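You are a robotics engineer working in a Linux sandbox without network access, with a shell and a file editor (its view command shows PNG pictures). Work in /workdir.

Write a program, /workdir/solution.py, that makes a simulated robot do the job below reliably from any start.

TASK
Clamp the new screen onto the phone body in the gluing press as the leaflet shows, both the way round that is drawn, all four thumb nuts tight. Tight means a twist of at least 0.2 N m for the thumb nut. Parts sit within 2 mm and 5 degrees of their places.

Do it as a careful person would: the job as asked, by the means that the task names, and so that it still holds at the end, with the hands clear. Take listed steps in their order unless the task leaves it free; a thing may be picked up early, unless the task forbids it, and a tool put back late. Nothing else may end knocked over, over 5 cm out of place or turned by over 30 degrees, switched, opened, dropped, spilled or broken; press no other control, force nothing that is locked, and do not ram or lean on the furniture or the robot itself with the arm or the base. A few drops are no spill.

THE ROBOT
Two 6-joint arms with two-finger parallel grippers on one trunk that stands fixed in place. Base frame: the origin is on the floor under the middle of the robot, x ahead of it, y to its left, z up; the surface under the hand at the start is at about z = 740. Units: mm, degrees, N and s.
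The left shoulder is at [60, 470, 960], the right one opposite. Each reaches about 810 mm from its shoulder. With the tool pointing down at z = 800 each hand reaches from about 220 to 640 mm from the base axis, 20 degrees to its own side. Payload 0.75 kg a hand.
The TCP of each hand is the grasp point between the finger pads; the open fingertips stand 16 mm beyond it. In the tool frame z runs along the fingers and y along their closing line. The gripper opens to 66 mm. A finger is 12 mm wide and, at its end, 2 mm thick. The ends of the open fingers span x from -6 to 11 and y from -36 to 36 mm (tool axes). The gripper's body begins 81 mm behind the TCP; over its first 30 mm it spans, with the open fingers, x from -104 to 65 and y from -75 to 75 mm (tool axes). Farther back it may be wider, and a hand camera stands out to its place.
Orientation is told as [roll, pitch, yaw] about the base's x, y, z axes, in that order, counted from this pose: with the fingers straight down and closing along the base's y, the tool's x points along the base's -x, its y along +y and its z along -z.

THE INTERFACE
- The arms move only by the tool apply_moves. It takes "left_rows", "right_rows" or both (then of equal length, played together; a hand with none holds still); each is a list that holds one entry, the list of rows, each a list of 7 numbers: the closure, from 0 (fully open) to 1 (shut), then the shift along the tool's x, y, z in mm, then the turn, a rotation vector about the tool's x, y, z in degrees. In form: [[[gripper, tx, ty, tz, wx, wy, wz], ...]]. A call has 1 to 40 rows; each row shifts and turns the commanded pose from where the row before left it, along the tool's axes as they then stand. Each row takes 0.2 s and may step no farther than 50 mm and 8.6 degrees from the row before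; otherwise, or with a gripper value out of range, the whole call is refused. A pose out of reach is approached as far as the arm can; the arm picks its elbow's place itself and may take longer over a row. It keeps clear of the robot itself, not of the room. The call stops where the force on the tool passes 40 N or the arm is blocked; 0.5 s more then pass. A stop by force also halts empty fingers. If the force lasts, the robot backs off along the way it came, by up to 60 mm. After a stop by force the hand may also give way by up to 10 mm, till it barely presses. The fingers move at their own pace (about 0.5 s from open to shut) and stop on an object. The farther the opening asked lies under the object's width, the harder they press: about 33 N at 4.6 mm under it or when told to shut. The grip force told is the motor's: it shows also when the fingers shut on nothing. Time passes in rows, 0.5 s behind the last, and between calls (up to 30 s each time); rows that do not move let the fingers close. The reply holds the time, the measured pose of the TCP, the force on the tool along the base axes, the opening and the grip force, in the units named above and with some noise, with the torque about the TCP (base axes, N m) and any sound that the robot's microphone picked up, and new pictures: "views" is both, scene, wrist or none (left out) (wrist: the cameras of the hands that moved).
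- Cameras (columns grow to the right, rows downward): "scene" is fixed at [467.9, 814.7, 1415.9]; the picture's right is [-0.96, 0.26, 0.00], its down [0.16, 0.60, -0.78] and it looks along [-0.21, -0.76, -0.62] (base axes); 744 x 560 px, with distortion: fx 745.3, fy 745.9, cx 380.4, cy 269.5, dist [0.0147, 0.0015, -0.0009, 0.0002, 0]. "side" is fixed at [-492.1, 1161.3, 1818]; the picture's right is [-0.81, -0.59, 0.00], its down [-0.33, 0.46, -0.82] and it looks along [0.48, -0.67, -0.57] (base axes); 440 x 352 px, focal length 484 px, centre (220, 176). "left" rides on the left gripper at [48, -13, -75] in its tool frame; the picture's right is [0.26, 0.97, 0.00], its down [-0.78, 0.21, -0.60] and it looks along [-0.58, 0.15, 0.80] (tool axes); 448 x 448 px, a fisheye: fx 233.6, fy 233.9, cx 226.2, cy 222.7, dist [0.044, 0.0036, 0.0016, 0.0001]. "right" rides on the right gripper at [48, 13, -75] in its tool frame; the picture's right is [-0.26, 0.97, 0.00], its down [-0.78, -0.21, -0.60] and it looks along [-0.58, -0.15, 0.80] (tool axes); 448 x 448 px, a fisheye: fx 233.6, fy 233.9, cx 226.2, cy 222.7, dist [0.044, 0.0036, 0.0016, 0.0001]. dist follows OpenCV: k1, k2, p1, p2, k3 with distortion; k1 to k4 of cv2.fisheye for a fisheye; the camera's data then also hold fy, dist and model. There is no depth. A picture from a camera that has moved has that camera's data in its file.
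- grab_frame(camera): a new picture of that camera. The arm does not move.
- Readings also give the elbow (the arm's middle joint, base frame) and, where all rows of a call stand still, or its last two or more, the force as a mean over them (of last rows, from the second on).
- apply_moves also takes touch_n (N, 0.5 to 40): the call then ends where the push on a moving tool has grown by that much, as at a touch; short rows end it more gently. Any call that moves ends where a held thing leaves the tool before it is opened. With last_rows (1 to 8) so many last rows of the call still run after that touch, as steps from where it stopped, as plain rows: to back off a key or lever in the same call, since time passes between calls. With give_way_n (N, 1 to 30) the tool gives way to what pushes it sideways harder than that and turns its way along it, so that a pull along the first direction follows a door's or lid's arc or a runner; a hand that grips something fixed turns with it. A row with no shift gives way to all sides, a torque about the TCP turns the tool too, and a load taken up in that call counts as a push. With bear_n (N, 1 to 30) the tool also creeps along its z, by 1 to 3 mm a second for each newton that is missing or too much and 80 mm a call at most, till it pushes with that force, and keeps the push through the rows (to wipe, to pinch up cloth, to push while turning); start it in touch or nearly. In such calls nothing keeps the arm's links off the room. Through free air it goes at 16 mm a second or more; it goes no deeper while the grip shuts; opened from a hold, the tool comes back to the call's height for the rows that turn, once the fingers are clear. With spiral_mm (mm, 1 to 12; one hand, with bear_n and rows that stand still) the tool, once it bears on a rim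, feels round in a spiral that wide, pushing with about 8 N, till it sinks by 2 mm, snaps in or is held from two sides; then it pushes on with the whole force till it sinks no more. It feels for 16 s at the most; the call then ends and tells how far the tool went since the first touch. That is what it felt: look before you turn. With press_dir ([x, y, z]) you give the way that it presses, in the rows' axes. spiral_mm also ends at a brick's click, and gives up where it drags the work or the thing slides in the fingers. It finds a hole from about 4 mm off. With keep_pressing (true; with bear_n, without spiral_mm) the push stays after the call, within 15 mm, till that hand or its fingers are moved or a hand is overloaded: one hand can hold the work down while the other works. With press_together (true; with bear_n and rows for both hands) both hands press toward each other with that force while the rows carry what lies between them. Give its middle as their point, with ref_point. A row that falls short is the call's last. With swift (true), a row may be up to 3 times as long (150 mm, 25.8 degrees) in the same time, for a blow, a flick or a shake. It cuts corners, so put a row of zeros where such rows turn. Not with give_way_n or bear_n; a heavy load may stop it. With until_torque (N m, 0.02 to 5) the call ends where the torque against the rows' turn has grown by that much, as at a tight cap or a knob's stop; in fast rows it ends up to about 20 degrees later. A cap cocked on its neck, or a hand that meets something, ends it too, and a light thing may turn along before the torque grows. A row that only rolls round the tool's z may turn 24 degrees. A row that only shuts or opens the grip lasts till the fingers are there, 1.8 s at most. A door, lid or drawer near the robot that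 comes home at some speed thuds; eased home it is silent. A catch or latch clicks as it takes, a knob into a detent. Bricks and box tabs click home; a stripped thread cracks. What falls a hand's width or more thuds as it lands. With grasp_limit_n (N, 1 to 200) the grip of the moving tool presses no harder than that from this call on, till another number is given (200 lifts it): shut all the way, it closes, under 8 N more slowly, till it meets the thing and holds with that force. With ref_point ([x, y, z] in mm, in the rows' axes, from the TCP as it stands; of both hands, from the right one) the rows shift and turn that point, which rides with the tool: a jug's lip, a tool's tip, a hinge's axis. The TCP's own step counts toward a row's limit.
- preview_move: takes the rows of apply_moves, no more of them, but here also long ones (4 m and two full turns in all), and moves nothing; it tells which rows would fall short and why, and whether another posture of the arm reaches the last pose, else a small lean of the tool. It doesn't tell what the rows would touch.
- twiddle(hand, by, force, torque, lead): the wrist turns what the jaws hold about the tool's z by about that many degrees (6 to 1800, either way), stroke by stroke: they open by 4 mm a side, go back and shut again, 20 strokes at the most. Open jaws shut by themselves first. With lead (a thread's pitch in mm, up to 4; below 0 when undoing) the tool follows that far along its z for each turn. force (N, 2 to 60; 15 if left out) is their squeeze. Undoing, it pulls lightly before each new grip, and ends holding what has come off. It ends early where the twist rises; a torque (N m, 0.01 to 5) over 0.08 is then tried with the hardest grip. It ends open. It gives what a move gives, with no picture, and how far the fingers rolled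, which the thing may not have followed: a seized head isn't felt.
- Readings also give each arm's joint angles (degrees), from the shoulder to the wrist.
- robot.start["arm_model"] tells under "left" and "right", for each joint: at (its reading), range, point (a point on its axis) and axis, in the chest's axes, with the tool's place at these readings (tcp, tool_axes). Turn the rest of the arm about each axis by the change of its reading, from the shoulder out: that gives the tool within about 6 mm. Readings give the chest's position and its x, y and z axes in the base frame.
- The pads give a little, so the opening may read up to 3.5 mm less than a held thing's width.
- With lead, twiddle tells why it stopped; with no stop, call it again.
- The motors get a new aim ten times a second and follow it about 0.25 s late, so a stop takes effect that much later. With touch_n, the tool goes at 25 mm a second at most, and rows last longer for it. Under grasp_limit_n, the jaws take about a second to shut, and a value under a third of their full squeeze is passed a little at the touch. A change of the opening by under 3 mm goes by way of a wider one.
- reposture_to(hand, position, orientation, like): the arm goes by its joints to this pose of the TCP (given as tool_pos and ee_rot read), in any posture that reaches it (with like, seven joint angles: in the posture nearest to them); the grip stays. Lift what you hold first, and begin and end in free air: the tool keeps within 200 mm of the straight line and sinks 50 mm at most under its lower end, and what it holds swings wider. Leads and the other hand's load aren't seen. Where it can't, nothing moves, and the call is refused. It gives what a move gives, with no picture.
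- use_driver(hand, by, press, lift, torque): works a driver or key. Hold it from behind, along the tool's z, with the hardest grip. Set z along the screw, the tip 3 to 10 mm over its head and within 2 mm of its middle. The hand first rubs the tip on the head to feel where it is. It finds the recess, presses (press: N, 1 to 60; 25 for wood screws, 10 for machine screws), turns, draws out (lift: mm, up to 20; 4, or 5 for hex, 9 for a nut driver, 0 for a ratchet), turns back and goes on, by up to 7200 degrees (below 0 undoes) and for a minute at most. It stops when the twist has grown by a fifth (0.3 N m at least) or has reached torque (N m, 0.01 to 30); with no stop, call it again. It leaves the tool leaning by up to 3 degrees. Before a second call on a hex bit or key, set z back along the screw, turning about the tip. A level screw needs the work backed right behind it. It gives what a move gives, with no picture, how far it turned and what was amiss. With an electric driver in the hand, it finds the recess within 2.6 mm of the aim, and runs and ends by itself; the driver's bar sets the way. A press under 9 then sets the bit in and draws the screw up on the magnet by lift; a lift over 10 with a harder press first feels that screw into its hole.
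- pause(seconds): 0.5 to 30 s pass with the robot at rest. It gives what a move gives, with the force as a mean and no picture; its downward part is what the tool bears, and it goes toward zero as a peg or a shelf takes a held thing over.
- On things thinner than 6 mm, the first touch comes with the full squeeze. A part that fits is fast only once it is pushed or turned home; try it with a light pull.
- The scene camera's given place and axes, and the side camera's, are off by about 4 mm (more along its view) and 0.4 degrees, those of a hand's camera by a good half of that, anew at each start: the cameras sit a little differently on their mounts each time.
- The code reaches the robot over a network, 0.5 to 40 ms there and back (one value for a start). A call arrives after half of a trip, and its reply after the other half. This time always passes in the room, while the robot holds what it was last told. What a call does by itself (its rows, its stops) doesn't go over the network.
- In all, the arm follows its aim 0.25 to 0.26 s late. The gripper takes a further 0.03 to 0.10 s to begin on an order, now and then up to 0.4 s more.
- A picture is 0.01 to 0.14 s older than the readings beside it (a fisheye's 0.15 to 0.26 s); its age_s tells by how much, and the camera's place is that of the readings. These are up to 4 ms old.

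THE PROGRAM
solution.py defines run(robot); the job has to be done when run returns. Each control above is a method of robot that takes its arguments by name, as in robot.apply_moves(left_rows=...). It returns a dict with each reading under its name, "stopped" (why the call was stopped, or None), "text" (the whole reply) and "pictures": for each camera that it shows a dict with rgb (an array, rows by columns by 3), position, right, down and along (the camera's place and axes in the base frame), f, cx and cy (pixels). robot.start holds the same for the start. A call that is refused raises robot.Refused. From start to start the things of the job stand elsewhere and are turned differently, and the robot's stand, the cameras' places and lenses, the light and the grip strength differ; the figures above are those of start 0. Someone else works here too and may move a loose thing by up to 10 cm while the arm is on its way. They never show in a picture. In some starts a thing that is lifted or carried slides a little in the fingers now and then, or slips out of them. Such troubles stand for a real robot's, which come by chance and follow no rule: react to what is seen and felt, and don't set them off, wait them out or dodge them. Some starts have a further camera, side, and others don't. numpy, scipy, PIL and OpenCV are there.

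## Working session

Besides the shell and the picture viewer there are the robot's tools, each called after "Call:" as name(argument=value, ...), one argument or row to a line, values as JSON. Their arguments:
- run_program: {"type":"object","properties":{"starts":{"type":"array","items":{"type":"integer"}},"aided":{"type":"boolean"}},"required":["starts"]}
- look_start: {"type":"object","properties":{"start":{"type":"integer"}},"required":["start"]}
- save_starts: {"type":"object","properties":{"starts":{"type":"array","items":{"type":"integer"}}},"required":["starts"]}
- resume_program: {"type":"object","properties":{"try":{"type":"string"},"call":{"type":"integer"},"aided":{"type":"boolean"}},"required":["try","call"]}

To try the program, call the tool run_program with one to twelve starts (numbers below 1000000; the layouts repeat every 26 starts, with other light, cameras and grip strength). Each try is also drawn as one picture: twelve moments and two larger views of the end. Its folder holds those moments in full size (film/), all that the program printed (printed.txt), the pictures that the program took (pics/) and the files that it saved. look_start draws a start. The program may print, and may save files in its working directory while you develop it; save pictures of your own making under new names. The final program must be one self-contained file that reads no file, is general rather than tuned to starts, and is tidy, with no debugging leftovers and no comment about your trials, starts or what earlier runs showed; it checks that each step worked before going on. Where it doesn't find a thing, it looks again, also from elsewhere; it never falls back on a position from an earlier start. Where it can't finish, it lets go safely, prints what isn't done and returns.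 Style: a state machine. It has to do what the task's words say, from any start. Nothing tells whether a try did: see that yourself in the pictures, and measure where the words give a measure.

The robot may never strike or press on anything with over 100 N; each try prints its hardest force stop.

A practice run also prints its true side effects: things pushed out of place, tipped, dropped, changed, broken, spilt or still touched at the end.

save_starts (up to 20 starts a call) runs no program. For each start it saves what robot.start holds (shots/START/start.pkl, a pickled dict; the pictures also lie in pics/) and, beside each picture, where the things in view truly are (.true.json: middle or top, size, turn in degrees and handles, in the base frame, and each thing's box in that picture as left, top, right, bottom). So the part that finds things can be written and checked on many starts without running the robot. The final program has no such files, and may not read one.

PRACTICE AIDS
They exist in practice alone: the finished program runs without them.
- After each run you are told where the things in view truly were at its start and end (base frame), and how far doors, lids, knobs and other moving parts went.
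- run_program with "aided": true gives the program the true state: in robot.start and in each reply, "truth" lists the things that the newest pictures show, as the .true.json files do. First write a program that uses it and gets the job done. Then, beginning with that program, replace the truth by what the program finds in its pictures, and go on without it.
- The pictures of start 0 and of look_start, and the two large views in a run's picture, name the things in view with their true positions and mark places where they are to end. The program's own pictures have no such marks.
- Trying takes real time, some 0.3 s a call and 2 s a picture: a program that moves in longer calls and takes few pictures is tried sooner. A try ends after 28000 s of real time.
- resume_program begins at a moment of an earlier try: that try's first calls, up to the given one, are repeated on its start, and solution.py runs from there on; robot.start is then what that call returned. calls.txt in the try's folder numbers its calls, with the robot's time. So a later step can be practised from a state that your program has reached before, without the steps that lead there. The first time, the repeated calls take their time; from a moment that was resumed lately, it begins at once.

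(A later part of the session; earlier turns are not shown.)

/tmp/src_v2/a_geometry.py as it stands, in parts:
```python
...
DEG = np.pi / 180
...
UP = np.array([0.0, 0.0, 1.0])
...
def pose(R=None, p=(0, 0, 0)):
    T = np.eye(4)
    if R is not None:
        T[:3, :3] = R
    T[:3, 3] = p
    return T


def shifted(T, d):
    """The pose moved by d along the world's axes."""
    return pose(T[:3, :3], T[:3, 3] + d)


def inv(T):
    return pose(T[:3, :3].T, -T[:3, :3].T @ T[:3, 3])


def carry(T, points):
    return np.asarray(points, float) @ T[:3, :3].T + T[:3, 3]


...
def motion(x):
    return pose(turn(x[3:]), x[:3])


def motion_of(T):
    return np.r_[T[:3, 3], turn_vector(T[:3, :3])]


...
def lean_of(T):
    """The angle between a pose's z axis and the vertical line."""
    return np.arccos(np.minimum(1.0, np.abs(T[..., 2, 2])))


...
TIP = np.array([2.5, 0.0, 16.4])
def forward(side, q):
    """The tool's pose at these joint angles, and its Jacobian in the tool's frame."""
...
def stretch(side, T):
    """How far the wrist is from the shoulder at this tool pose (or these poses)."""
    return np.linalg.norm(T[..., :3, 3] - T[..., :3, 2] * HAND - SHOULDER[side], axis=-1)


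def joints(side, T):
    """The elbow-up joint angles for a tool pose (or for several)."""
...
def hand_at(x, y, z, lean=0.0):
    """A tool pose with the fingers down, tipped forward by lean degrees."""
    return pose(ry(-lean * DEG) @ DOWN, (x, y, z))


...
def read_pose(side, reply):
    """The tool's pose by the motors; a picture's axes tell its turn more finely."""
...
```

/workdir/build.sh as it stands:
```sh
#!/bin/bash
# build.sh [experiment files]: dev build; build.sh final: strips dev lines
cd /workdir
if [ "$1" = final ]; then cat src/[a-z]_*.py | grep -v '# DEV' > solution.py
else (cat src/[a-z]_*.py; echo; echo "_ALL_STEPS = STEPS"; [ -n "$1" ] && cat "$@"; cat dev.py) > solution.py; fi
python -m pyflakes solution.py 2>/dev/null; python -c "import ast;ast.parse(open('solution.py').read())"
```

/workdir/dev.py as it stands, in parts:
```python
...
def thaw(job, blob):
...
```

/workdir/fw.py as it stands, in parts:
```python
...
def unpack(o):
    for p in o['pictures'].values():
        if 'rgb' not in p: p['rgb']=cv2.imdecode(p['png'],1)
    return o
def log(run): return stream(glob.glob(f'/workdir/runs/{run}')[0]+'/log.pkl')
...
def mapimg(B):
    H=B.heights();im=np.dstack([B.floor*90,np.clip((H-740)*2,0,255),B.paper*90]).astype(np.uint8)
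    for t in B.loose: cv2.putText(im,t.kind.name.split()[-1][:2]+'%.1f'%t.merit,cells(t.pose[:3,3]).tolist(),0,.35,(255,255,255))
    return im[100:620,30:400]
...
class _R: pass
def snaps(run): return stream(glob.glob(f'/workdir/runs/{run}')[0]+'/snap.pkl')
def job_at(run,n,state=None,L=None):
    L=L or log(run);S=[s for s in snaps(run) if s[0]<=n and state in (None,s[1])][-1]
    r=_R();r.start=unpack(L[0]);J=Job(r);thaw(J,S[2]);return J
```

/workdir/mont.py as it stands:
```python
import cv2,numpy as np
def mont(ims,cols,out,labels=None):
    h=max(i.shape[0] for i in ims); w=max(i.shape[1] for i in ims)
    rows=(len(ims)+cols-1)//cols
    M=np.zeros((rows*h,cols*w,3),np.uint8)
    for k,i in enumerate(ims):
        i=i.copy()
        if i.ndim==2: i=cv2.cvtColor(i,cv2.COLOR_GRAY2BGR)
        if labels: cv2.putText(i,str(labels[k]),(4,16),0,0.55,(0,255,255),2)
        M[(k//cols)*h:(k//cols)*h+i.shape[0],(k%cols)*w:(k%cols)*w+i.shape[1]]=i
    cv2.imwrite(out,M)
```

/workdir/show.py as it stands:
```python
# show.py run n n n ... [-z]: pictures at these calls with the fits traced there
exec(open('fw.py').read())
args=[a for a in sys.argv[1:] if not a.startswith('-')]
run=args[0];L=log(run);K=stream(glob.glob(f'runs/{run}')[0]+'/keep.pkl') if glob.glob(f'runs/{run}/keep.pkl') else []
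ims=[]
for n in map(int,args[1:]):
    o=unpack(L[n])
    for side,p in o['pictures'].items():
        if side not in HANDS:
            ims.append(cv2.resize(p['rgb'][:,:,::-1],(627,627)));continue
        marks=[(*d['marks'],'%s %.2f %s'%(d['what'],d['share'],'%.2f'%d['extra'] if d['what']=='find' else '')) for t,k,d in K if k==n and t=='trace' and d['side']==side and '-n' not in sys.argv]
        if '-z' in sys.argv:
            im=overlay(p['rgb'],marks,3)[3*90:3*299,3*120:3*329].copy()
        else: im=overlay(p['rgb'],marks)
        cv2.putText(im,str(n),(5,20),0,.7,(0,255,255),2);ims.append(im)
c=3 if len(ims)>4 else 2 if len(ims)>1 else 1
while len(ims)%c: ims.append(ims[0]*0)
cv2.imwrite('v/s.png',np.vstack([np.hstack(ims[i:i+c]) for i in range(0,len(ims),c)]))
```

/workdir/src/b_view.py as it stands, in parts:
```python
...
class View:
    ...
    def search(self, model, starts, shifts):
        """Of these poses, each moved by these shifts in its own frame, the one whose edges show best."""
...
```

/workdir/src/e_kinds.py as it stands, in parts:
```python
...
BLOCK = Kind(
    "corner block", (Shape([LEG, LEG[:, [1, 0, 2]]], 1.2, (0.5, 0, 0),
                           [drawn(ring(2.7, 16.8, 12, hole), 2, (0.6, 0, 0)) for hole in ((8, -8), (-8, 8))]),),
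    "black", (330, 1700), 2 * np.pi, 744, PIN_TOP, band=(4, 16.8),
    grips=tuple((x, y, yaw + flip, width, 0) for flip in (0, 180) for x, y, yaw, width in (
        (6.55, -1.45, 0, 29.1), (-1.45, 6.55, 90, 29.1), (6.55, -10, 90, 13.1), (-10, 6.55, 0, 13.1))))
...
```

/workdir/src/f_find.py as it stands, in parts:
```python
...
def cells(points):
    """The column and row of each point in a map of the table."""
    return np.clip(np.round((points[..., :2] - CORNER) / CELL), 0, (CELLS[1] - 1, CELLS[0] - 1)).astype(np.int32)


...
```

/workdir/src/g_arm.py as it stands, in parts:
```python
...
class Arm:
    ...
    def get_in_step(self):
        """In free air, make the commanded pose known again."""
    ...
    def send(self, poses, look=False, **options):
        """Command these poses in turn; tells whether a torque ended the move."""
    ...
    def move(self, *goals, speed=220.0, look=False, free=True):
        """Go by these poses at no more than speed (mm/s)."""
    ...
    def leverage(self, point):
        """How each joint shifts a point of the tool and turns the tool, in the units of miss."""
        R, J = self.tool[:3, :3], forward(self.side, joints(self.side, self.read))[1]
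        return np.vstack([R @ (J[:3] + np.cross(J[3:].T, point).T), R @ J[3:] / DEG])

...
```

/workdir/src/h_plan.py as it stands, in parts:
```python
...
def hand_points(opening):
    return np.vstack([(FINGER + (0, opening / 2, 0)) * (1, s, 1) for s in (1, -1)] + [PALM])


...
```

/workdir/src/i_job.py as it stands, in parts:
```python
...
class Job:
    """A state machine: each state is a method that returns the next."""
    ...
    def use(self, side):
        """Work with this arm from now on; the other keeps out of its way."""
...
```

View /workdir/v/s.png

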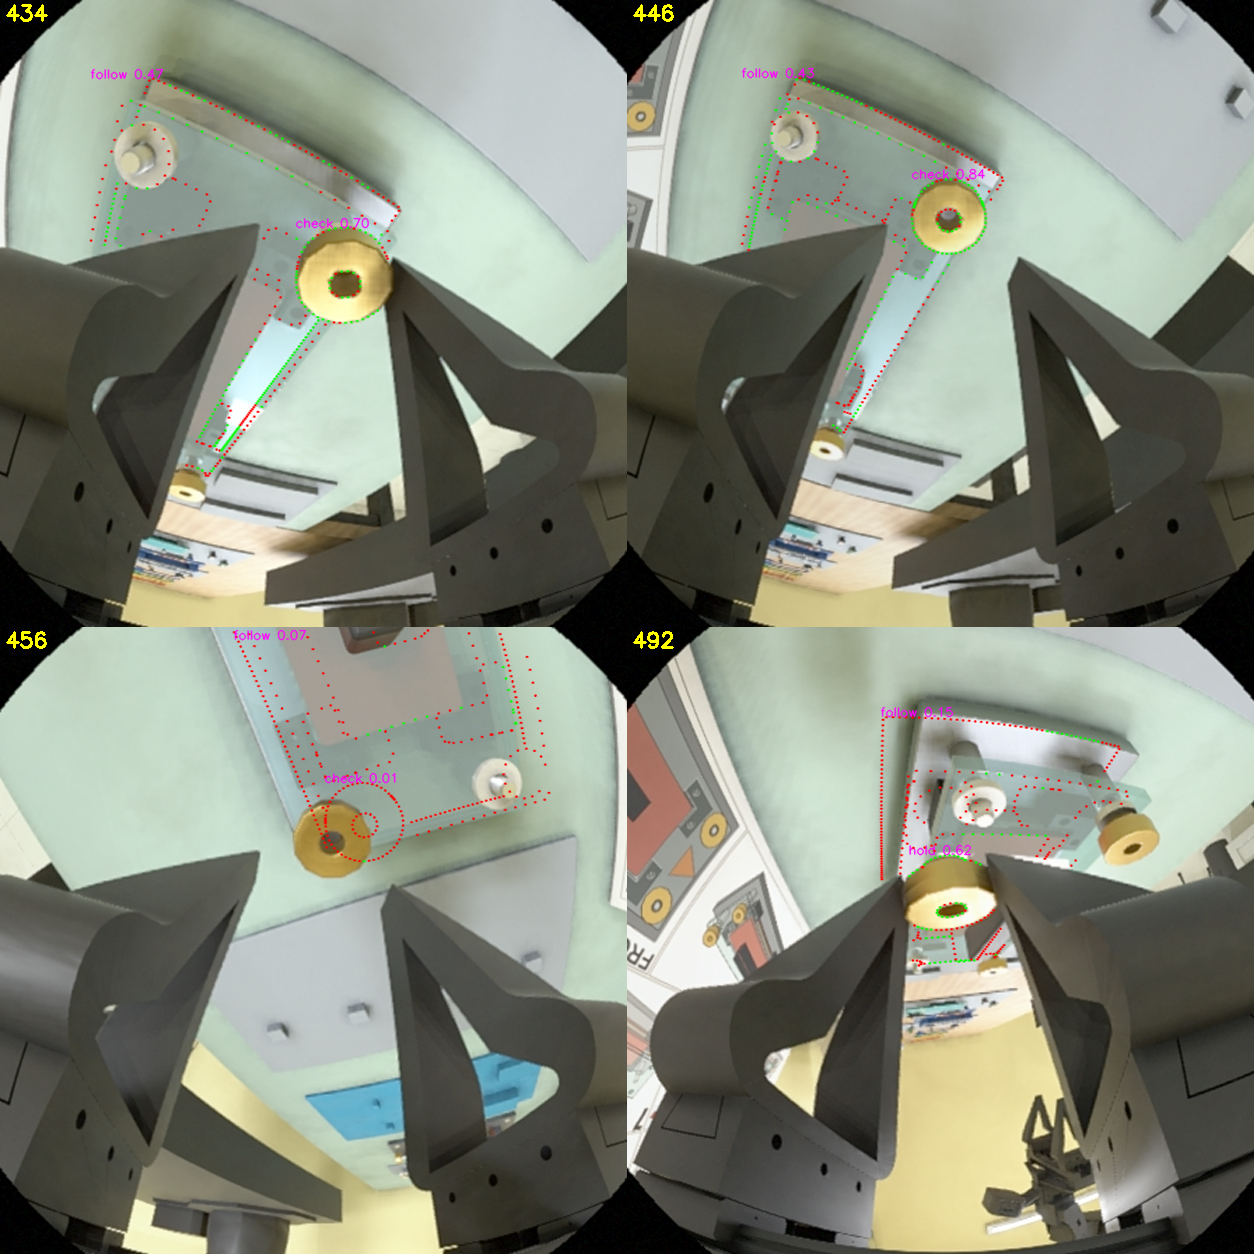

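View /workdir/runs/016_start24/film.png

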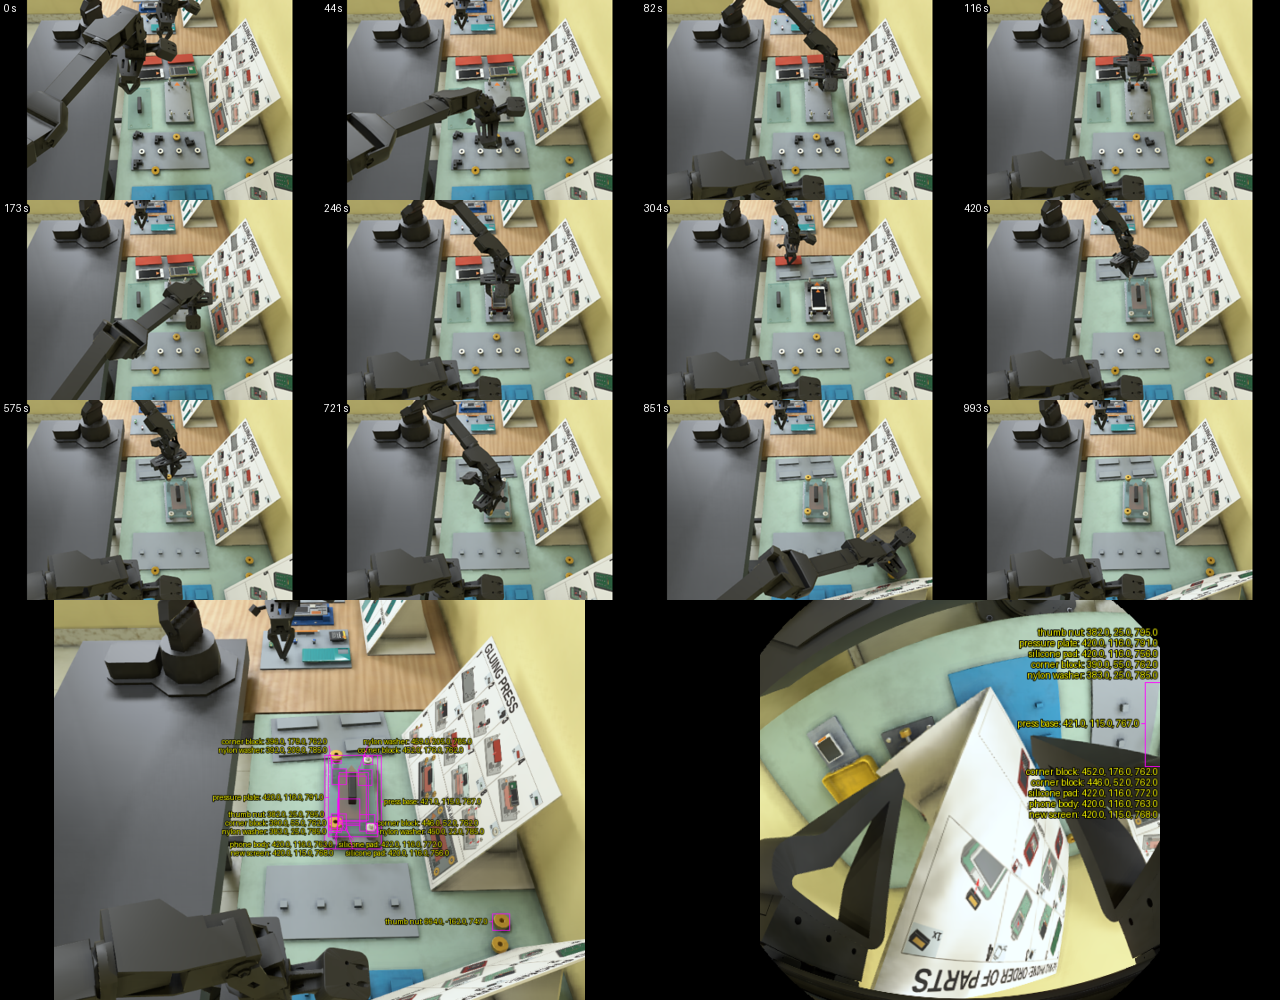

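```bash
cd /workdir && cat > t53.py <<'E'
exec(open('fw.py').read())
run='016_start24';L=log(run)
J=job_at(run,457,'approach',L)
im=mapimg(J.bench)
im=cv2.resize(im,None,fx=1.6,fy=1.6,interpolation=cv2.INTER_NEAREST)
def px(p): return tuple((((cells(np.asarray(p))-(30,100))+.5)*1.6).astype(int).tolist())
for n in (458,459,463,467,471,475):
    o=L[n];print(n,o['right_tool_pos'],o['right_ee_rot'],o['right_elbow'],o['right_contact_force'],o['right_joint angles'])
T=read_pose('right',L[459])
for p in carry(T,hand_points(66)): cv2.circle(im,px(p),1,(255,0,255),-1)
G=shifted(J.plan.thing.pose@J.plan.grasp,50*UP);print(G)
for p in carry(G,hand_points(66)): cv2.circle(im,px(p),1,(255,255,0),-1)
sc=unpack(L[0])['pictures']['scene']['rgb'][:,:,::-1]
sc=cv2.resize(sc,None,fx=im.shape[0]/sc.shape[0],fy=im.shape[0]/sc.shape[0])
cv2.imwrite('v/s.png',np.hstack([im[::-1],sc[:im.shape[0]]]))
print([(t.kind.name,t.pose[:3,3]) for t in J.bench.loose])
E
python t53.py; sed -n 1,200p src/a_geometry.py | sed -n 20,200p
```

```text
458 [281.3, -388.7, 967.8] [-3.5, -1.4, 1.5] [12.2, -488.7, 1263.3] [0.2, 0.0, -0.8] [23.4, -20.5, 0.0, 128.9, -3.9, 71.7, 23.1]
459 [631.1, -167.2, 869.2] [0.3, -44.6, -23.8] [275.4, -293.9, 1084.8] [-2.1, 2.3, 5.3] [39.0, 54.5, 0.0, 49.9, -45.6, 60.6, 80.6]
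463 [634.8, -176.6, 878.5] [0.3, -44.5, -25.0] [280.4, -302.3, 1089.1] [-1.3, 0.1, 5.1] [38.2, 53.7, 0.0, 49.5, -45.0, 61.7, 79.9]
467 [642.6, -201.7, 892.6] [-2.6, -45.0, -25.3] [281.2, -309.3, 1096.1] [-1.4, 1.4, 4.0] [36.3, 52.9, 0.0, 48.6, -45.4, 64.5, 77.9]
471 [635.2, -199.9, 886.1] [1.7, 43.8, 152.5] [281.2, -305.9, 1098.5] [-1.8, -0.1, 2.5] [36.7, 52.7, 0.0, 49.7, -44.6, 64.9, -100.1]
475 [639.2, -204.8, 885.4] [-3.1, -43.8, -25.6] [284.0, -307.5, 1090.3] [-4.5, -3.7, -0.3] [36.1, 52.9, 0.0, 49.5, -44.5, 64.6, 78.1]
[[  -0.67    0.5     0.54  642.08]
 [   0.39    0.87   -0.31 -220.15]
 [  -0.63   -0.     -0.78  811.03]
 [   0.      0.      0.      1.  ]]
[('thumb nut', array([ 648.77, -224.03,  741.  ])), ('thumb nut', array([ 662.76, -163.58,  741.  ]))]
DEG = np.pi / 180
TABLE = 740.0
UP = np.array([0.0, 0.0, 1.0])


class Trouble(Exception):
    """A step did not work; it may be tried again."""


# ---------------------------------------------------------------- rigid motions

def rx(a):
    c, s = np.cos(a), np.sin(a)
    return np.array([[1, 0, 0], [0, c, -s], [0, s, c]])


def ry(a):
    c, s = np.cos(a), np.sin(a)
    return np.array([[c, 0, s], [0, 1, 0], [-s, 0, c]])


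def rz(a):
    c, s = np.cos(a), np.sin(a)
    return np.array([[c, -s, 0], [s, c, 0], [0, 0, 1]])


def unit(v):
    v = np.asarray(v, float)
    return v / (np.linalg.norm(v, axis=-1, keepdims=True) + 1e-12)


def pose(R=None, p=(0, 0, 0)):
    T = np.eye(4)
    if R is not None:
        T[:3, :3] = R
    T[:3, 3] = p
    return T


def shifted(T, d):
    """The pose moved by d along the world's axes."""
    return pose(T[:3, :3], T[:3, 3] + d)


def inv(T):
    return pose(T[:3, :3].T, -T[:3, :3].T @ T[:3, 3])


def carry(T, points):
    return np.asarray(points, float) @ T[:3, :3].T + T[:3, 3]


def turn(v):
    return cv2.Rodrigues(np.array(v, float))[0]


def turn_vector(R):
    return Rotation.from_matrix(R).as_rotvec()


def turn_onto(a, b):
    """The shortest turn that takes the direction a to b."""
    axis = np.cross(a, b)
    return turn(unit(axis) * np.arctan2(np.linalg.norm(axis), np.dot(a, b)))


def motion(x):
    return pose(turn(x[3:]), x[:3])


def motion_of(T):
    return np.r_[T[:3, 3], turn_vector(T[:3, :3])]


def adjoint(T):
    R = T[:3, :3]
    A = np.zeros((6, 6))
    A[:3, :3] = A[3:, 3:] = R
    A[:3, 3:] = np.cross(T[:3, 3], R.T).T
    return A


def yaw_of(T):
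    return np.arctan2(T[1, 0], T[0, 0])


def lean_of(T):
    """The angle between a pose's z axis and the vertical line."""
    return np.arccos(np.minimum(1.0, np.abs(T[..., 2, 2])))


def wrap(a, period=2 * np.pi):
    return (a + period / 2) % period - period / 2


def spread(*sigmas):
    """A covariance from three deviations in mm and three in degrees."""
    return np.diag(np.array(sigmas, float) * [1, 1, 1, DEG, DEG, DEG]) ** 2


def apart(a, b):
    """The horizontal distance between two poses."""
    return np.hypot(*(a[:2, 3] - b[:2, 3]))


# ---------------------------------------------------------------- the robot's build

HANDS = ("left", "right")
SHOULDER = {"left": np.array([60.0, 470.0, 960.0]), "right": np.array([60.0, -470.0, 960.0])}
UPPER_ARM, FOREARM, HAND = np.array([59.55, 0.0, 300.0]), 300.0, 199.75
DOWN = np.diag([-1.0, 1.0, -1.0])
WIDE = 66.0
REACH = 598.0
TIP = np.array([2.5, 0.0, 16.4])


def forward(side, q):
    """The tool's pose at these joint angles, and its Jacobian in the tool's frame."""
    R1 = rz(q[0])
    R2 = R1 @ ry(q[1])
    R3 = R2 @ ry(q[2])
    R4 = R3 @ rz(q[3])
    R5 = R4 @ ry(q[4])
    R6 = R5 @ rz(q[5])
    shoulder = SHOULDER[side]
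    elbow = shoulder + R2 @ UPPER_ARM
    wrist = elbow + R3[:, 2] * FOREARM
    tcp = wrist + R6[:, 2] * HAND
    axes = np.array([UP, R1[:, 1], R1[:, 1], R3[:, 2], R4[:, 1], R5[:, 2]])
    levers = tcp - np.array([shoulder, shoulder, elbow, wrist, wrist, wrist])
    return pose(R6, tcp), np.vstack([(np.cross(axes, levers) @ R6).T, (axes @ R6).T])


def stretch(side, T):
    """How far the wrist is from the shoulder at this tool pose (or these poses)."""
    return np.linalg.norm(T[..., :3, 3] - T[..., :3, 2] * HAND - SHOULDER[side], axis=-1)


def joints(side, T):
    """The elbow-up joint angles for a tool pose (or for several)."""
    x, y, z = np.moveaxis(T[..., :3, 3] - T[..., :3, 2] * HAND - SHOULDER[side], -1, 0)
    upper, crank = np.linalg.norm(UPPER_ARM), np.arctan2(UPPER_ARM[0], UPPER_ARM[2])
    bend = np.arccos(np.clip((x * x + y * y + z * z - upper ** 2 - FOREARM ** 2) / (2 * upper * FOREARM), -1, 1))
    swing = np.arctan2(y, x)
    shoulder = (np.arctan2(np.hypot(x, y), z) - crank
                - np.arctan2(FOREARM * np.sin(bend), upper + FOREARM * np.cos(bend)))
    pitch = shoulder + bend + crank
    along = np.stack([np.cos(swing) * np.sin(pitch), np.sin(swing) * np.sin(pitch), np.cos(pitch)], -1)
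    across = np.stack([-np.sin(swing), np.cos(swing), 0 * swing], -1)
    M = np.stack([np.cross(across, along), across, along], -2) @ T[..., :3, :3]
    return np.stack([swing, shoulder, bend + crank, np.arctan2(M[..., 1, 2], M[..., 0, 2]),
                     np.arccos(np.clip(M[..., 2, 2], -1, 1)), np.arctan2(M[..., 2, 1], -M[..., 2, 0])], -1)


def within_reach(side, T, reach=REACH):
    """The pose, drawn level toward the shoulder as far as the arm needs."""
    w = T[:3, 3] - T[:3, 2] * HAND - SHOULDER[side]
    over = np.hypot(*w[:2]) - np.sqrt(reach ** 2 - w[2] ** 2)
    return shifted(T, -max(over, 0.0) * unit(w * (1, 1, 0)))


def hand_at(x, y, z, lean=0.0):
    """A tool pose with the fingers down, tipped forward by lean degrees."""
    return pose(ry(-lean * DEG) @ DOWN, (x, y, z))


def nominal_mount(side):
    """The hand camera's pose in the tool's frame, as built."""
    s = 1 if side == "right" else -1
    return pose(rz((90 + s * 14.83) * DEG) @ rx(-36.6 * DEG), (47.65, s * 12.65, -75.0))


def read_pose(side, reply):
    """The tool's pose by the motors; a picture's axes tell its turn more finely."""
    R = Rotation.from_euler("xyz", reply[side + "_ee_rot"], degrees=True).as_matrix() @ DOWN
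    picture = reply["pictures"].get(side)
    if picture is not None:
        axes = np.array([picture["right"], picture["down"], picture["along"]]).T
        R = Rotation.from_matrix(axes @ nominal_mount(side)[:3, :3].T).as_matrix()
    return pose(R, reply[side + "_tool_pos"])
```

View /workdir/v/s.png

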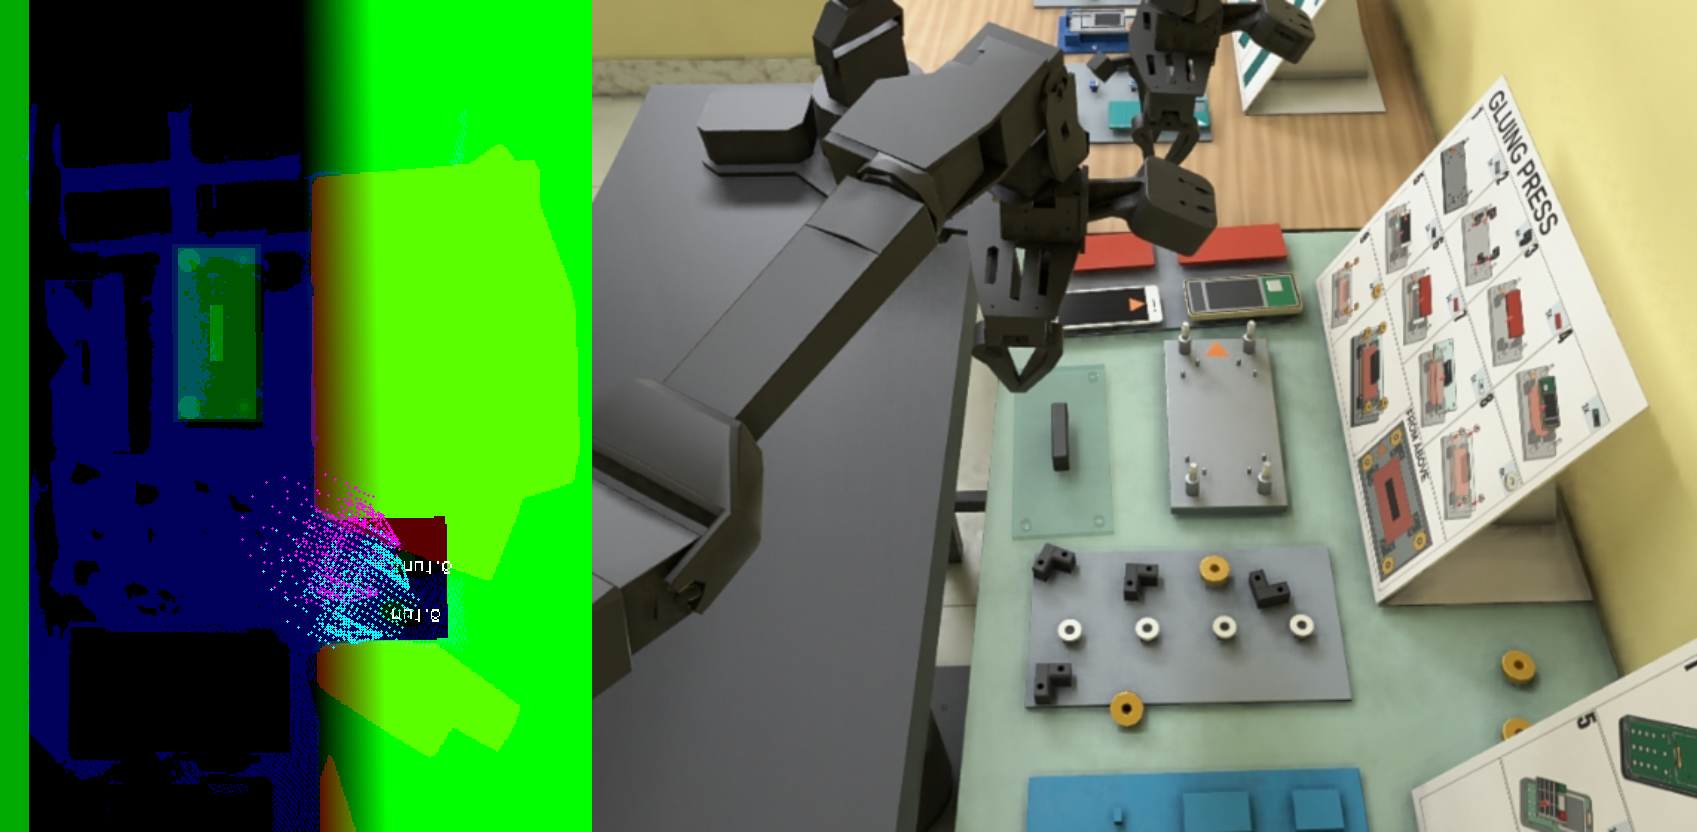

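```bash
cd /workdir && cat > t54.py <<'E'
exec(open('fw.py').read())
run='016_start24';L=log(run)
for n0,n in ((457,459),(462,463),(466,467),(470,471),(474,475)):
    J=job_at(run,n0,'approach',L)
    a=J.arms['right']
    T=a.command.copy()
    for k in range(n0+1,n+1):
        name,kw=L[k]['call']
        if name!='apply_moves' or 'right_rows' not in kw: continue
        rows=kw['right_rows'][0]
        P=[]
        for r in rows:
            T=T@motion(np.r_[r[1:4],np.array(r[4:])*DEG]);P.append(T)
    print(n,len(rows),L[n]['stopped'][:22], L[n]['clock']-L[n-1]['clock'])
    import re
    r=int(re.search(r'row (\d+)',L[n]['stopped']).group(1))
    for i in (r-4,r-2,r-1,len(rows)-1):
        if 0<=i<len(P): print('   ',i+1,P[i][:3,3],P[i][:3,2],stretch('right',P[i]).round(),(joints('right',P[i])/DEG).round())
    R=read_pose('right',L[n]);print('   read',R[:3,3],R[:3,2],stretch('right',R).round(),(joints('right',R)/DEG).round())
print(L[459]['text'][:900])
E
python t54.py; python show.py 016_start24 479 480 491 504 -n
```

```text
459 17 stopped in row 17 (rig 4.100000000000023
    14 [ 644.15 -218.1   870.69] [ 0.57 -0.35 -0.74] 572.0 [ 34.  54.  49. -43.  64.  78.]
    16 [ 644.36 -217.24  814.34] [ 0.58 -0.35 -0.74] 569.0 [ 34.  59.  51. -46.  59.  83.]
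    17 [ 644.36 -217.24  814.34] [ 0.58 -0.35 -0.74] 569.0 [ 34.  59.  51. -46.  59.  83.]
    17 [ 644.36 -217.24  814.34] [ 0.58 -0.35 -0.74] 569.0 [ 34.  59.  51. -46.  59.  83.]
   read [ 631.1 -167.2  869.2] [ 0.65 -0.28 -0.71] 572.0 [ 39.  55.  50. -46.  61.  81.]
463 6 stopped in row 6 (righ 2.300000000000068
    3 [ 646.18 -221.28  870.97] [ 0.57 -0.35 -0.74] 573.0 [ 34.  54.  49. -43.  64.  78.]
    5 [ 646.41 -220.42  814.63] [ 0.58 -0.35 -0.74] 569.0 [ 34.  59.  51. -46.  59.  83.]
    6 [ 646.41 -220.42  814.63] [ 0.58 -0.35 -0.74] 569.0 [ 34.  59.  51. -46.  59.  83.]
    6 [ 646.41 -220.42  814.63] [ 0.58 -0.35 -0.74] 569.0 [ 34.  59.  51. -46.  59.  83.]
   read [ 634.8 -176.6  878.5] [ 0.64 -0.29 -0.71] 572.0 [ 38.  54.  49. -45.  62.  80.]
467 6 stopped in row 6 (righ 2.2000000000000455
    3 [ 646.23 -221.27  870.99] [ 0.57 -0.35 -0.74] 573.0 [ 34.  54.  49. -43.  64.  78.]
    5 [ 646.45 -220.42  814.65] [ 0.58 -0.35 -0.74] 569.0 [ 34.  59.  51. -46.  59.  83.]
    6 [ 646.45 -220.42  814.65] [ 0.58 -0.35 -0.74] 569.0 [ 34.  59.  51. -46.  59.  83.]
    6 [ 646.45 -220.42  814.65] [ 0.58 -0.35 -0.74] 569.0 [ 34.  59.  51. -46.  59.  83.]
   read [ 642.6 -201.7  892.6] [ 0.62 -0.34 -0.7 ] 574.0 [ 36.  53.  49. -46.  65.  78.]
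471 36 stopped in row 36 (rig 8.5
    33 [ 645.06 -220.48  874.18] [ 0.57 -0.35 -0.74] 572.0 [  34.   54.   49.  -43.   64. -102.]
    35 [ 645.3  -219.55  813.49] [ 0.58 -0.35 -0.74] 569.0 [ 34.  59.  52. -46.  59. -97.]
    36 [ 645.3  -219.55  813.49] [ 0.58 -0.35 -0.74] 569.0 [ 34.  59.  52. -46.  59. -97.]
    36 [ 645.3  -219.55  813.49] [ 0.58 -0.35 -0.74] 569.0 [ 34.  59.  52. -46.  59. -97.]
   read [ 635.2 -199.9  886.1] [ 0.6  -0.35 -0.72] 572.0 [  37.   53.   50.  -45.   65. -100.]
475 35 stopped in row 35 (rig 8.300000000000068
    32 [ 646.29 -221.34  875.36] [ 0.57 -0.36 -0.74] 573.0 [ 34.  54.  49. -43.  64.  77.]
    34 [ 646.54 -220.41  814.69] [ 0.58 -0.35 -0.74] 569.0 [ 34.  59.  51. -46.  59.  83.]
    35 [ 646.54 -220.41  814.69] [ 0.58 -0.35 -0.74] 569.0 [ 34.  59.  51. -46.  59.  83.]
    35 [ 646.54 -220.41  814.69] [ 0.58 -0.35 -0.74] 569.0 [ 34.  59.  51. -46.  59.  83.]
   read [ 639.2 -204.8  885.4] [ 0.6  -0.35 -0.72] 572.0 [ 36.  53.  50. -45.  65.  78.]
clock: 775.1
left_tool_pos: [289.8, 380.8, 963.6]
left_ee_rot: [2.9, -3.9, -3.3]
left_contact_force: [-0.3, -0.1, -0.3]
left_moment: [0.04, 0.0, 0.01]
left_opening: 65.5
left_gripper_force: 0.0
left_joint angles: [24.6, -19.8, 0.0, 129.2, -4.4, 68.1, 22.8]
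left_elbow: [16.8, 491.5, 1261.3]
right_tool_pos: [631.1, -167.2, 869.2]
right_ee_rot: [0.3, -44.6, -23.8]
right_contact_force: [-2.1, 2.3, 5.3]
right_moment: [0.03, 0.08, -0.01]
right_opening: 66.1
right_gripper_force: 0.0
right_joint angles: [39.0, 54.5, 0.0, 49.9, -45.6, 60.6, 80.6]
right_elbow: [275.4, -293.9, 1084.8]
right joints allow a turn about the tool's z of: [90.0, -250.0]
chest position: [-0.4, 0.1, 959.9]
chest axes: [[1.0, 0.0001, 0.0004], [-0.0001, 1.0, -0.0001], [-0.0004, 0.0001, 1.0]]
stops so far: 1, the hardest at 43 N
stopped in row 17 (right hand): the force on the tool passed its limit at 43 N (the readings are f
```

View /workdir/v/s.png

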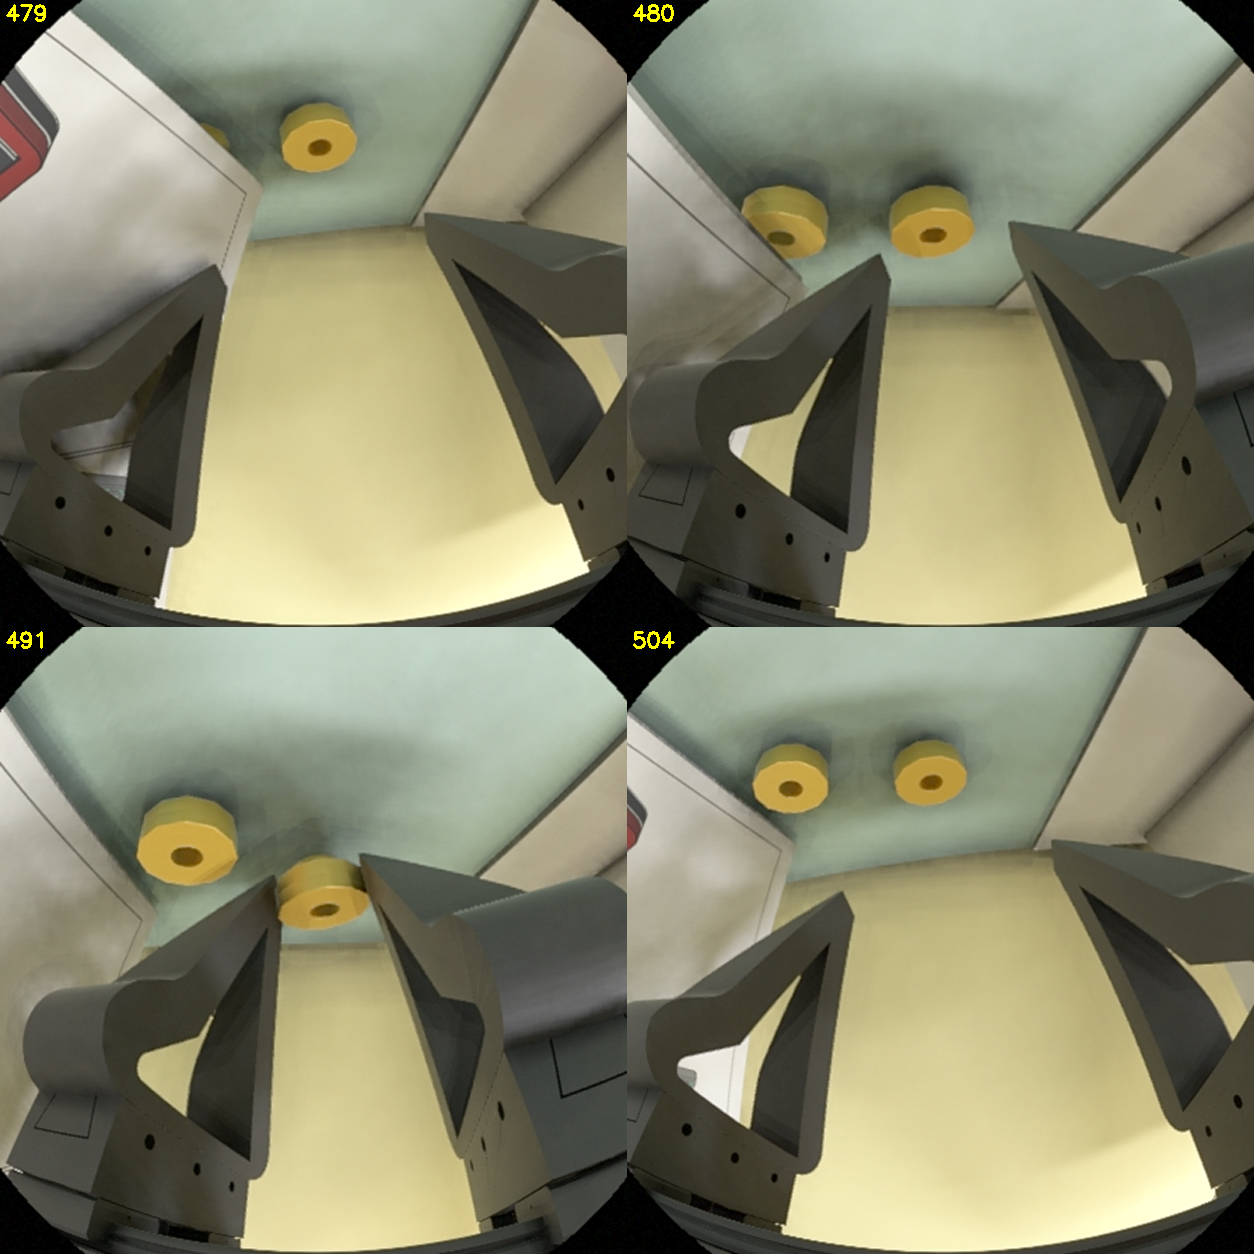

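```bash
cd /workdir && cat > t55.py <<'E'
exec(open('fw.py').read())
import re
for run in ('016_start21','016_start3','016_start24'):
    L=log(run);S=snaps(run)
    N=open(f'runs/{run}/notes.txt').read().split('\n')
    gr={int(l.split()[0]):l for l in N if 'gripped' in l}
    for i,s in enumerate(S):
        if s[1]=='grasp' and i+1<len(S) and S[i+1][1] in('insert','lay_down'):
            r=_R();r.start=unpack(L[0]);J=Job(r);thaw(J,S[i+1][2])
            n=[k for k in gr if s[0]<k<=S[i+1][0]][0]
            side=J.plan.side;k=J.plan.thing.kind
            a,b=read_pose(side,L[n-1]),read_pose(side,L[n])
            nom=inv(J.plan.grasp)
            off=np.array([float(x) for x in re.findall(r'-?\d+\.?\d*',gr[n].split('[')[1])])
            pred=(nom@motion(off*[1,1,1,DEG,DEG,DEG]))[:3,3]-nom[:3,3]
            if k.small and k is not BLOCK: print(run[-2:],n,k.name[-6:],side[0],'lean %2.0f'%(lean_of(nom)/DEG),'z %.0f'%J.plan.thing.pose[2,3],'open',L[n][side+'_opening'],'pred',pred.round(1),'seen',(J.hold[:3,3]-nom[:3,3]).round(1),'closing',motion_of(inv(a)@b)[:3].round(1))
E
python t55.py
```

```text
21 256 washer r lean  0 z 754 open 18.3 pred [ 0.2  0.6 -0.3] seen [-0.5 -0.2 -1.4] closing [0.4 1.1 1. ]
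21 277 washer l lean  0 z 741 open 18.3 pred [-0.4  0.1  1. ] seen [-0.4  0.1  1.4] closing [-0.4  2.1 -0.2]
21 305 washer r lean  0 z 754 open 18.1 pred [-0.7 -0.3 -2.9] seen [-1.9 -0.2 -6.4] closing [-0.   0.   0.7]
21 381 washer r lean  7 z 754 open 18.5 pred [ 1.3 -0.8 -0.4] seen [-0.2 -0.1 -1.3] closing [0.8 0.6 1. ]
21 403 washer l lean 21 z 755 open 17.7 pred [-3.7  0.5 -2.9] seen [-7.9  0.5 -4.2] closing [ 0.9 -0.3  1.8]
21 501 washer l lean 21 z 755 open 17.0 pred [-3.5  0.6 -5.5] seen [-3.5  0.  -5.5] closing [-0.1  3.4 -0.2]
21 598 washer l lean 21 z 756 open 19.3 pred [-1.1 -0.5 -0.9] seen [-3.5  0.1 -2.2] closing [ 1.6 -0.5  1.8]
21 639 washer l lean  7 z 794 open 18.1 pred [0.  0.8 0.1] seen [ 0.1 -0.2 -0.1] closing [-0.3  1.6  1.1]
21 668 mb nut r lean  0 z 742 open 25.0 pred [-0.4 -0.4 -0.4] seen [ 0.1 -0.1 -2.4] closing [ 0.  -0.3 -0. ]
21 687 mb nut l lean  0 z 740 open 24.0 pred [-0.5  0.6 -0.1] seen [-1.2  0.1 -0.7] closing [-0.1  0.5  0.1]
21 751 mb nut r lean  0 z 744 open 24.1 pred [ 0.5 -0.1 -0.5] seen [-0.4 -0.1 -2. ] closing [ 0.3 -0.1  0.8]
21 772 mb nut l lean  0 z 740 open 26.0 pred [ 0.3  0.3 -0.3] seen [-0.   0.1 -1.4] closing [1.2 0.2 0.3]
21 837 mb nut r lean  0 z 739 open 26.1 pred [ 0.1 -0.1 -0.5] seen [-0.1 -0.  -1.2] closing [-0.  -0.1  0.1]
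21 907 mb nut r lean 14 z 745 open 24.5 pred [ 0.4 -0.9 -0.3] seen [ 1.8 -0.1 -1.3] closing [-0.8 -0.8  0.4]
t3 285 washer r lean  7 z 754 open 19.1 pred [2.5 0.4 0.3] seen [ 1.9 -0.2 -2.1] closing [-0.1 -0.   0.7]
t3 302 washer l lean  0 z 740 open 17.9 pred [-0.1  0.6  0.5] seen [-0.3  0.   0.7] closing [0.1 0.1 0.1]
t3 329 washer r lean  0 z 746 open 18.7 pred [ 0.3 -0.4  1.9] seen [-0.8  0.   1.6] closing [0.3 4.6 0. ]
t3 357 washer r lean  7 z 754 open 18.6 pred [-0.9 -0.2 -0.9] seen [-2.8 -0.1 -2.6] closing [ 1.  -0.5  1.1]
t3 419 washer r lean  7 z 742 open 19.2 pred [-0.8 -0.2  2.4] seen [-0.5 -0.3  2.1] closing [-0.8 -0.4  1.3]
t3 435 washer l lean  0 z 740 open 19.3 pred [-1.1  0.3  0.4] seen [-1.1 -0.   0.7] closing [-0.1  1.4 -0.3]
t3 464 mb nut r lean  0 z 743 open 24.2 pred [-1.  -0.2 -1. ] seen [-1.   0.  -2.5] closing [ 0.1 -0.1  0. ]
t3 582 mb nut r lean  0 z 743 open 23.9 pred [-0.6 -0.9  0.4] seen [-0.7 -0.  -1. ] closing [ 0.1 -0.2  0.1]
t3 638 mb nut r lean  0 z 740 open 25.9 pred [-1.8 -0.  -2.1] seen [-1.6 -0.1 -2.8] closing [-0.2  0.9  0.1]
24 239 washer r lean  7 z 755 open 17.8 pred [-1.8  0.6 -1.7] seen [-4.3  0.1 -2.6] closing [ 0.9 -0.   0.7]
24 259 washer l lean 14 z 754 open 18.6 pred [-0.3  0.7 -0.4] seen [-0.7 -0.  -0.8] closing [0.3 0.5 0.3]
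24 282 washer r lean 14 z 755 open 18.6 pred [-0.7  0.9  0.7] seen [-3.8 -0.1 -0.4] closing [-0.4  0.5  1. ]
24 301 washer l lean 21 z 754 open 18.2 pred [-0.5  0.3 -0.5] seen [-1.6  0.1 -1.4] closing [ 0.8 -0.1  1. ]
24 326 mb nut l lean 14 z 744 open 25.5 pred [ 1.7 -0.5 -0.9] seen [ 1.7  0.1 -2.2] closing [-0.2 -1.7 -0.2]
24 388 mb nut r lean 14 z 744 open 25.1 pred [ 0.8 -1.5 -0.9] seen [ 1.2 -0.1 -2.6] closing [ 0.  -0.2  0.1]
24 490 mb nut r lean 33 z 738 open 25.9 pred [1.1 1.4 0.8] seen [-0.3 -0.1 -1.5] closing [ 0.4 -7.3  0.4]
24 519 mb nut r lean 27 z 745 open 24.8 pred [-0.5 -0.6  0.4] seen [-1.7 -0.   1.8] closing [-0.4 -0.2  0.2]
24 544 mb nut r lean 33 z 736 open 24.5 pred [-3.1  0.8  0.3] seen [-2.2 -0.3 -3.8] closing [1.1 2.6 1.3]
```

```bash
cd /workdir && cat > t56.py <<'E'
import re,glob,numpy as np
rows=[]
for f in glob.glob('runs/016_*/notes.txt'):
    prev=None;st='';first=True
    for l in open(f):
        if 'STATE' in l: st=l.split()[-1]
        m=re.search(r'lower: left (-?[\d.]+) pushed ([\d.]+) \[ *(-?[\d.]+) +(-?[\d.]+)',l)
        if m:
            cur=(int(l.split()[0]),*map(float,m.groups()))
            if prev and cur[0]==prev[0]+1 and st in('grasp','tighten','screw'):
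                step=np.clip(.85*prev[1],2+prev[2]/2,4)
                rows.append((first,prev[2],step,prev[1]-cur[1],np.hypot(cur[3]-prev[3],cur[4]-prev[4])))
                first=False
            else: first=True
            prev=cur
        elif prev: prev=None
R=np.array(rows,float);np.set_printoptions(precision=1,suppress=True,linewidth=200)
for first in (1,0):
  for lo,hi in((0,2.05),(2.05,3.5),(3.5,5)):
    k=(R[:,0]==first)&(R[:,2]>lo)&(R[:,2]<=hi)
    print(first,lo,hi,k.sum(),np.sort(R[k,3]))
E
python t56.py
```

```text
1 0 2.05 9 [1.7 2.1 2.1 2.2 2.3 2.4 2.9 3.1 5.2]
1 2.05 3.5 7 [-0.6  0.   1.8  3.4  4.8  7.1  9.2]
1 3.5 5 59 [1.1 1.1 1.1 1.3 1.4 1.4 1.5 1.5 2.4 2.5 2.6 2.6 2.6 2.8 2.9 2.9 3.  3.2 3.2 3.3 3.3 3.4 3.4 3.5 3.6 3.7 3.7 3.9 3.9 3.9 3.9 4.1 4.1 4.1 4.1 4.1 4.2 4.2 4.2 4.2 4.3 4.3 4.4 4.4 4.4 4.5 4.5 4.6 4.7
 4.8 4.9 4.9 4.9 5.5 5.8 6.  6.7 6.9 7.6]
0 0 2.05 34 [0.  0.  0.1 0.4 0.4 0.5 1.  1.  1.  1.1 1.3 1.3 1.3 1.3 1.4 1.4 1.5 1.5 1.6 1.7 1.7 1.7 1.8 1.8 1.9 2.3 2.3 2.4 2.4 2.7 3.  3.6 3.7 4.1]
0 2.05 3.5 39 [0.  0.  0.  0.  0.  0.1 0.3 0.5 0.5 0.7 0.7 0.8 0.8 0.9 1.1 1.2 1.4 1.5 1.7 1.9 2.  2.1 2.2 2.3 2.4 2.5 2.5 2.5 2.6 2.8 2.8 2.9 3.1 3.4 3.7 4.  4.3 4.5 4.5]
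0 3.5 5 19 [0.  0.  0.1 0.1 1.2 2.3 2.5 2.7 2.7 2.7 3.1 3.2 3.8 4.7 4.9 5.3 5.3 5.4 5.9]
```

```bash
cd /workdir && ls runs | sed 's/_start.*//' | uniq -c | tr '\n' ' '; cat > exp_ik.py <<'E'

def run(robot):
    J = Job(robot)
    for side, T0 in (("left", hand_at(420, 150, 900)), ("right", hand_at(470, -60, 900, 12))):
        J.use(side)
        arm = J.arm
        arm.get_in_step()
        for mode in "ABCD":
            arm.move(shifted(T0, 30 * UP), T0)
            out = []
            for k in range(9):
                q = joints(side, arm.command)
                lev = arm.leverage(TIP)
                q2 = q.copy()
                q2[1] += -3.0 / lev[2, 1]
                before = carry(arm.tool, TIP)
                F = lambda q, roll=0: forward(side, q + np.array([0, 0, 0, 0, 0, roll * DEG]))[0]
                if mode == "A":
                    arm.send([F((q + q2) / 2), F(q2)])
                elif mode == "B":
                    arm.send([F((q + q2) / 2, 4), F(q2)])
                elif mode == "D":
                    arm.send([F(q2), F(q2), F(q2), F(q2)])
                else:
                    arm.command, arm.in_step = F(q2), False
                    t = arm.reply["clock"]
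                    arm.get_in_step()
                    dt = arm.reply["clock"] - t
                d = carry(arm.tool, TIP) - before
                out.append(d - lev[:3, 1] * d[2] / lev[2, 1] * (1, 1, 0))
            out = np.array(out)
            print(side, mode, "down", -out[:, 2].round(1), "side", np.hypot(*out[:, :2].T).round(1), dt if mode == "C" else "")
E
./build.sh exp_ik.py
```

```text
      1 003       2 004       4 005       1 006       8 007       2 008       4 009       1 010       4 011       1 012       1 013       6 014       1 015       3 016 
```

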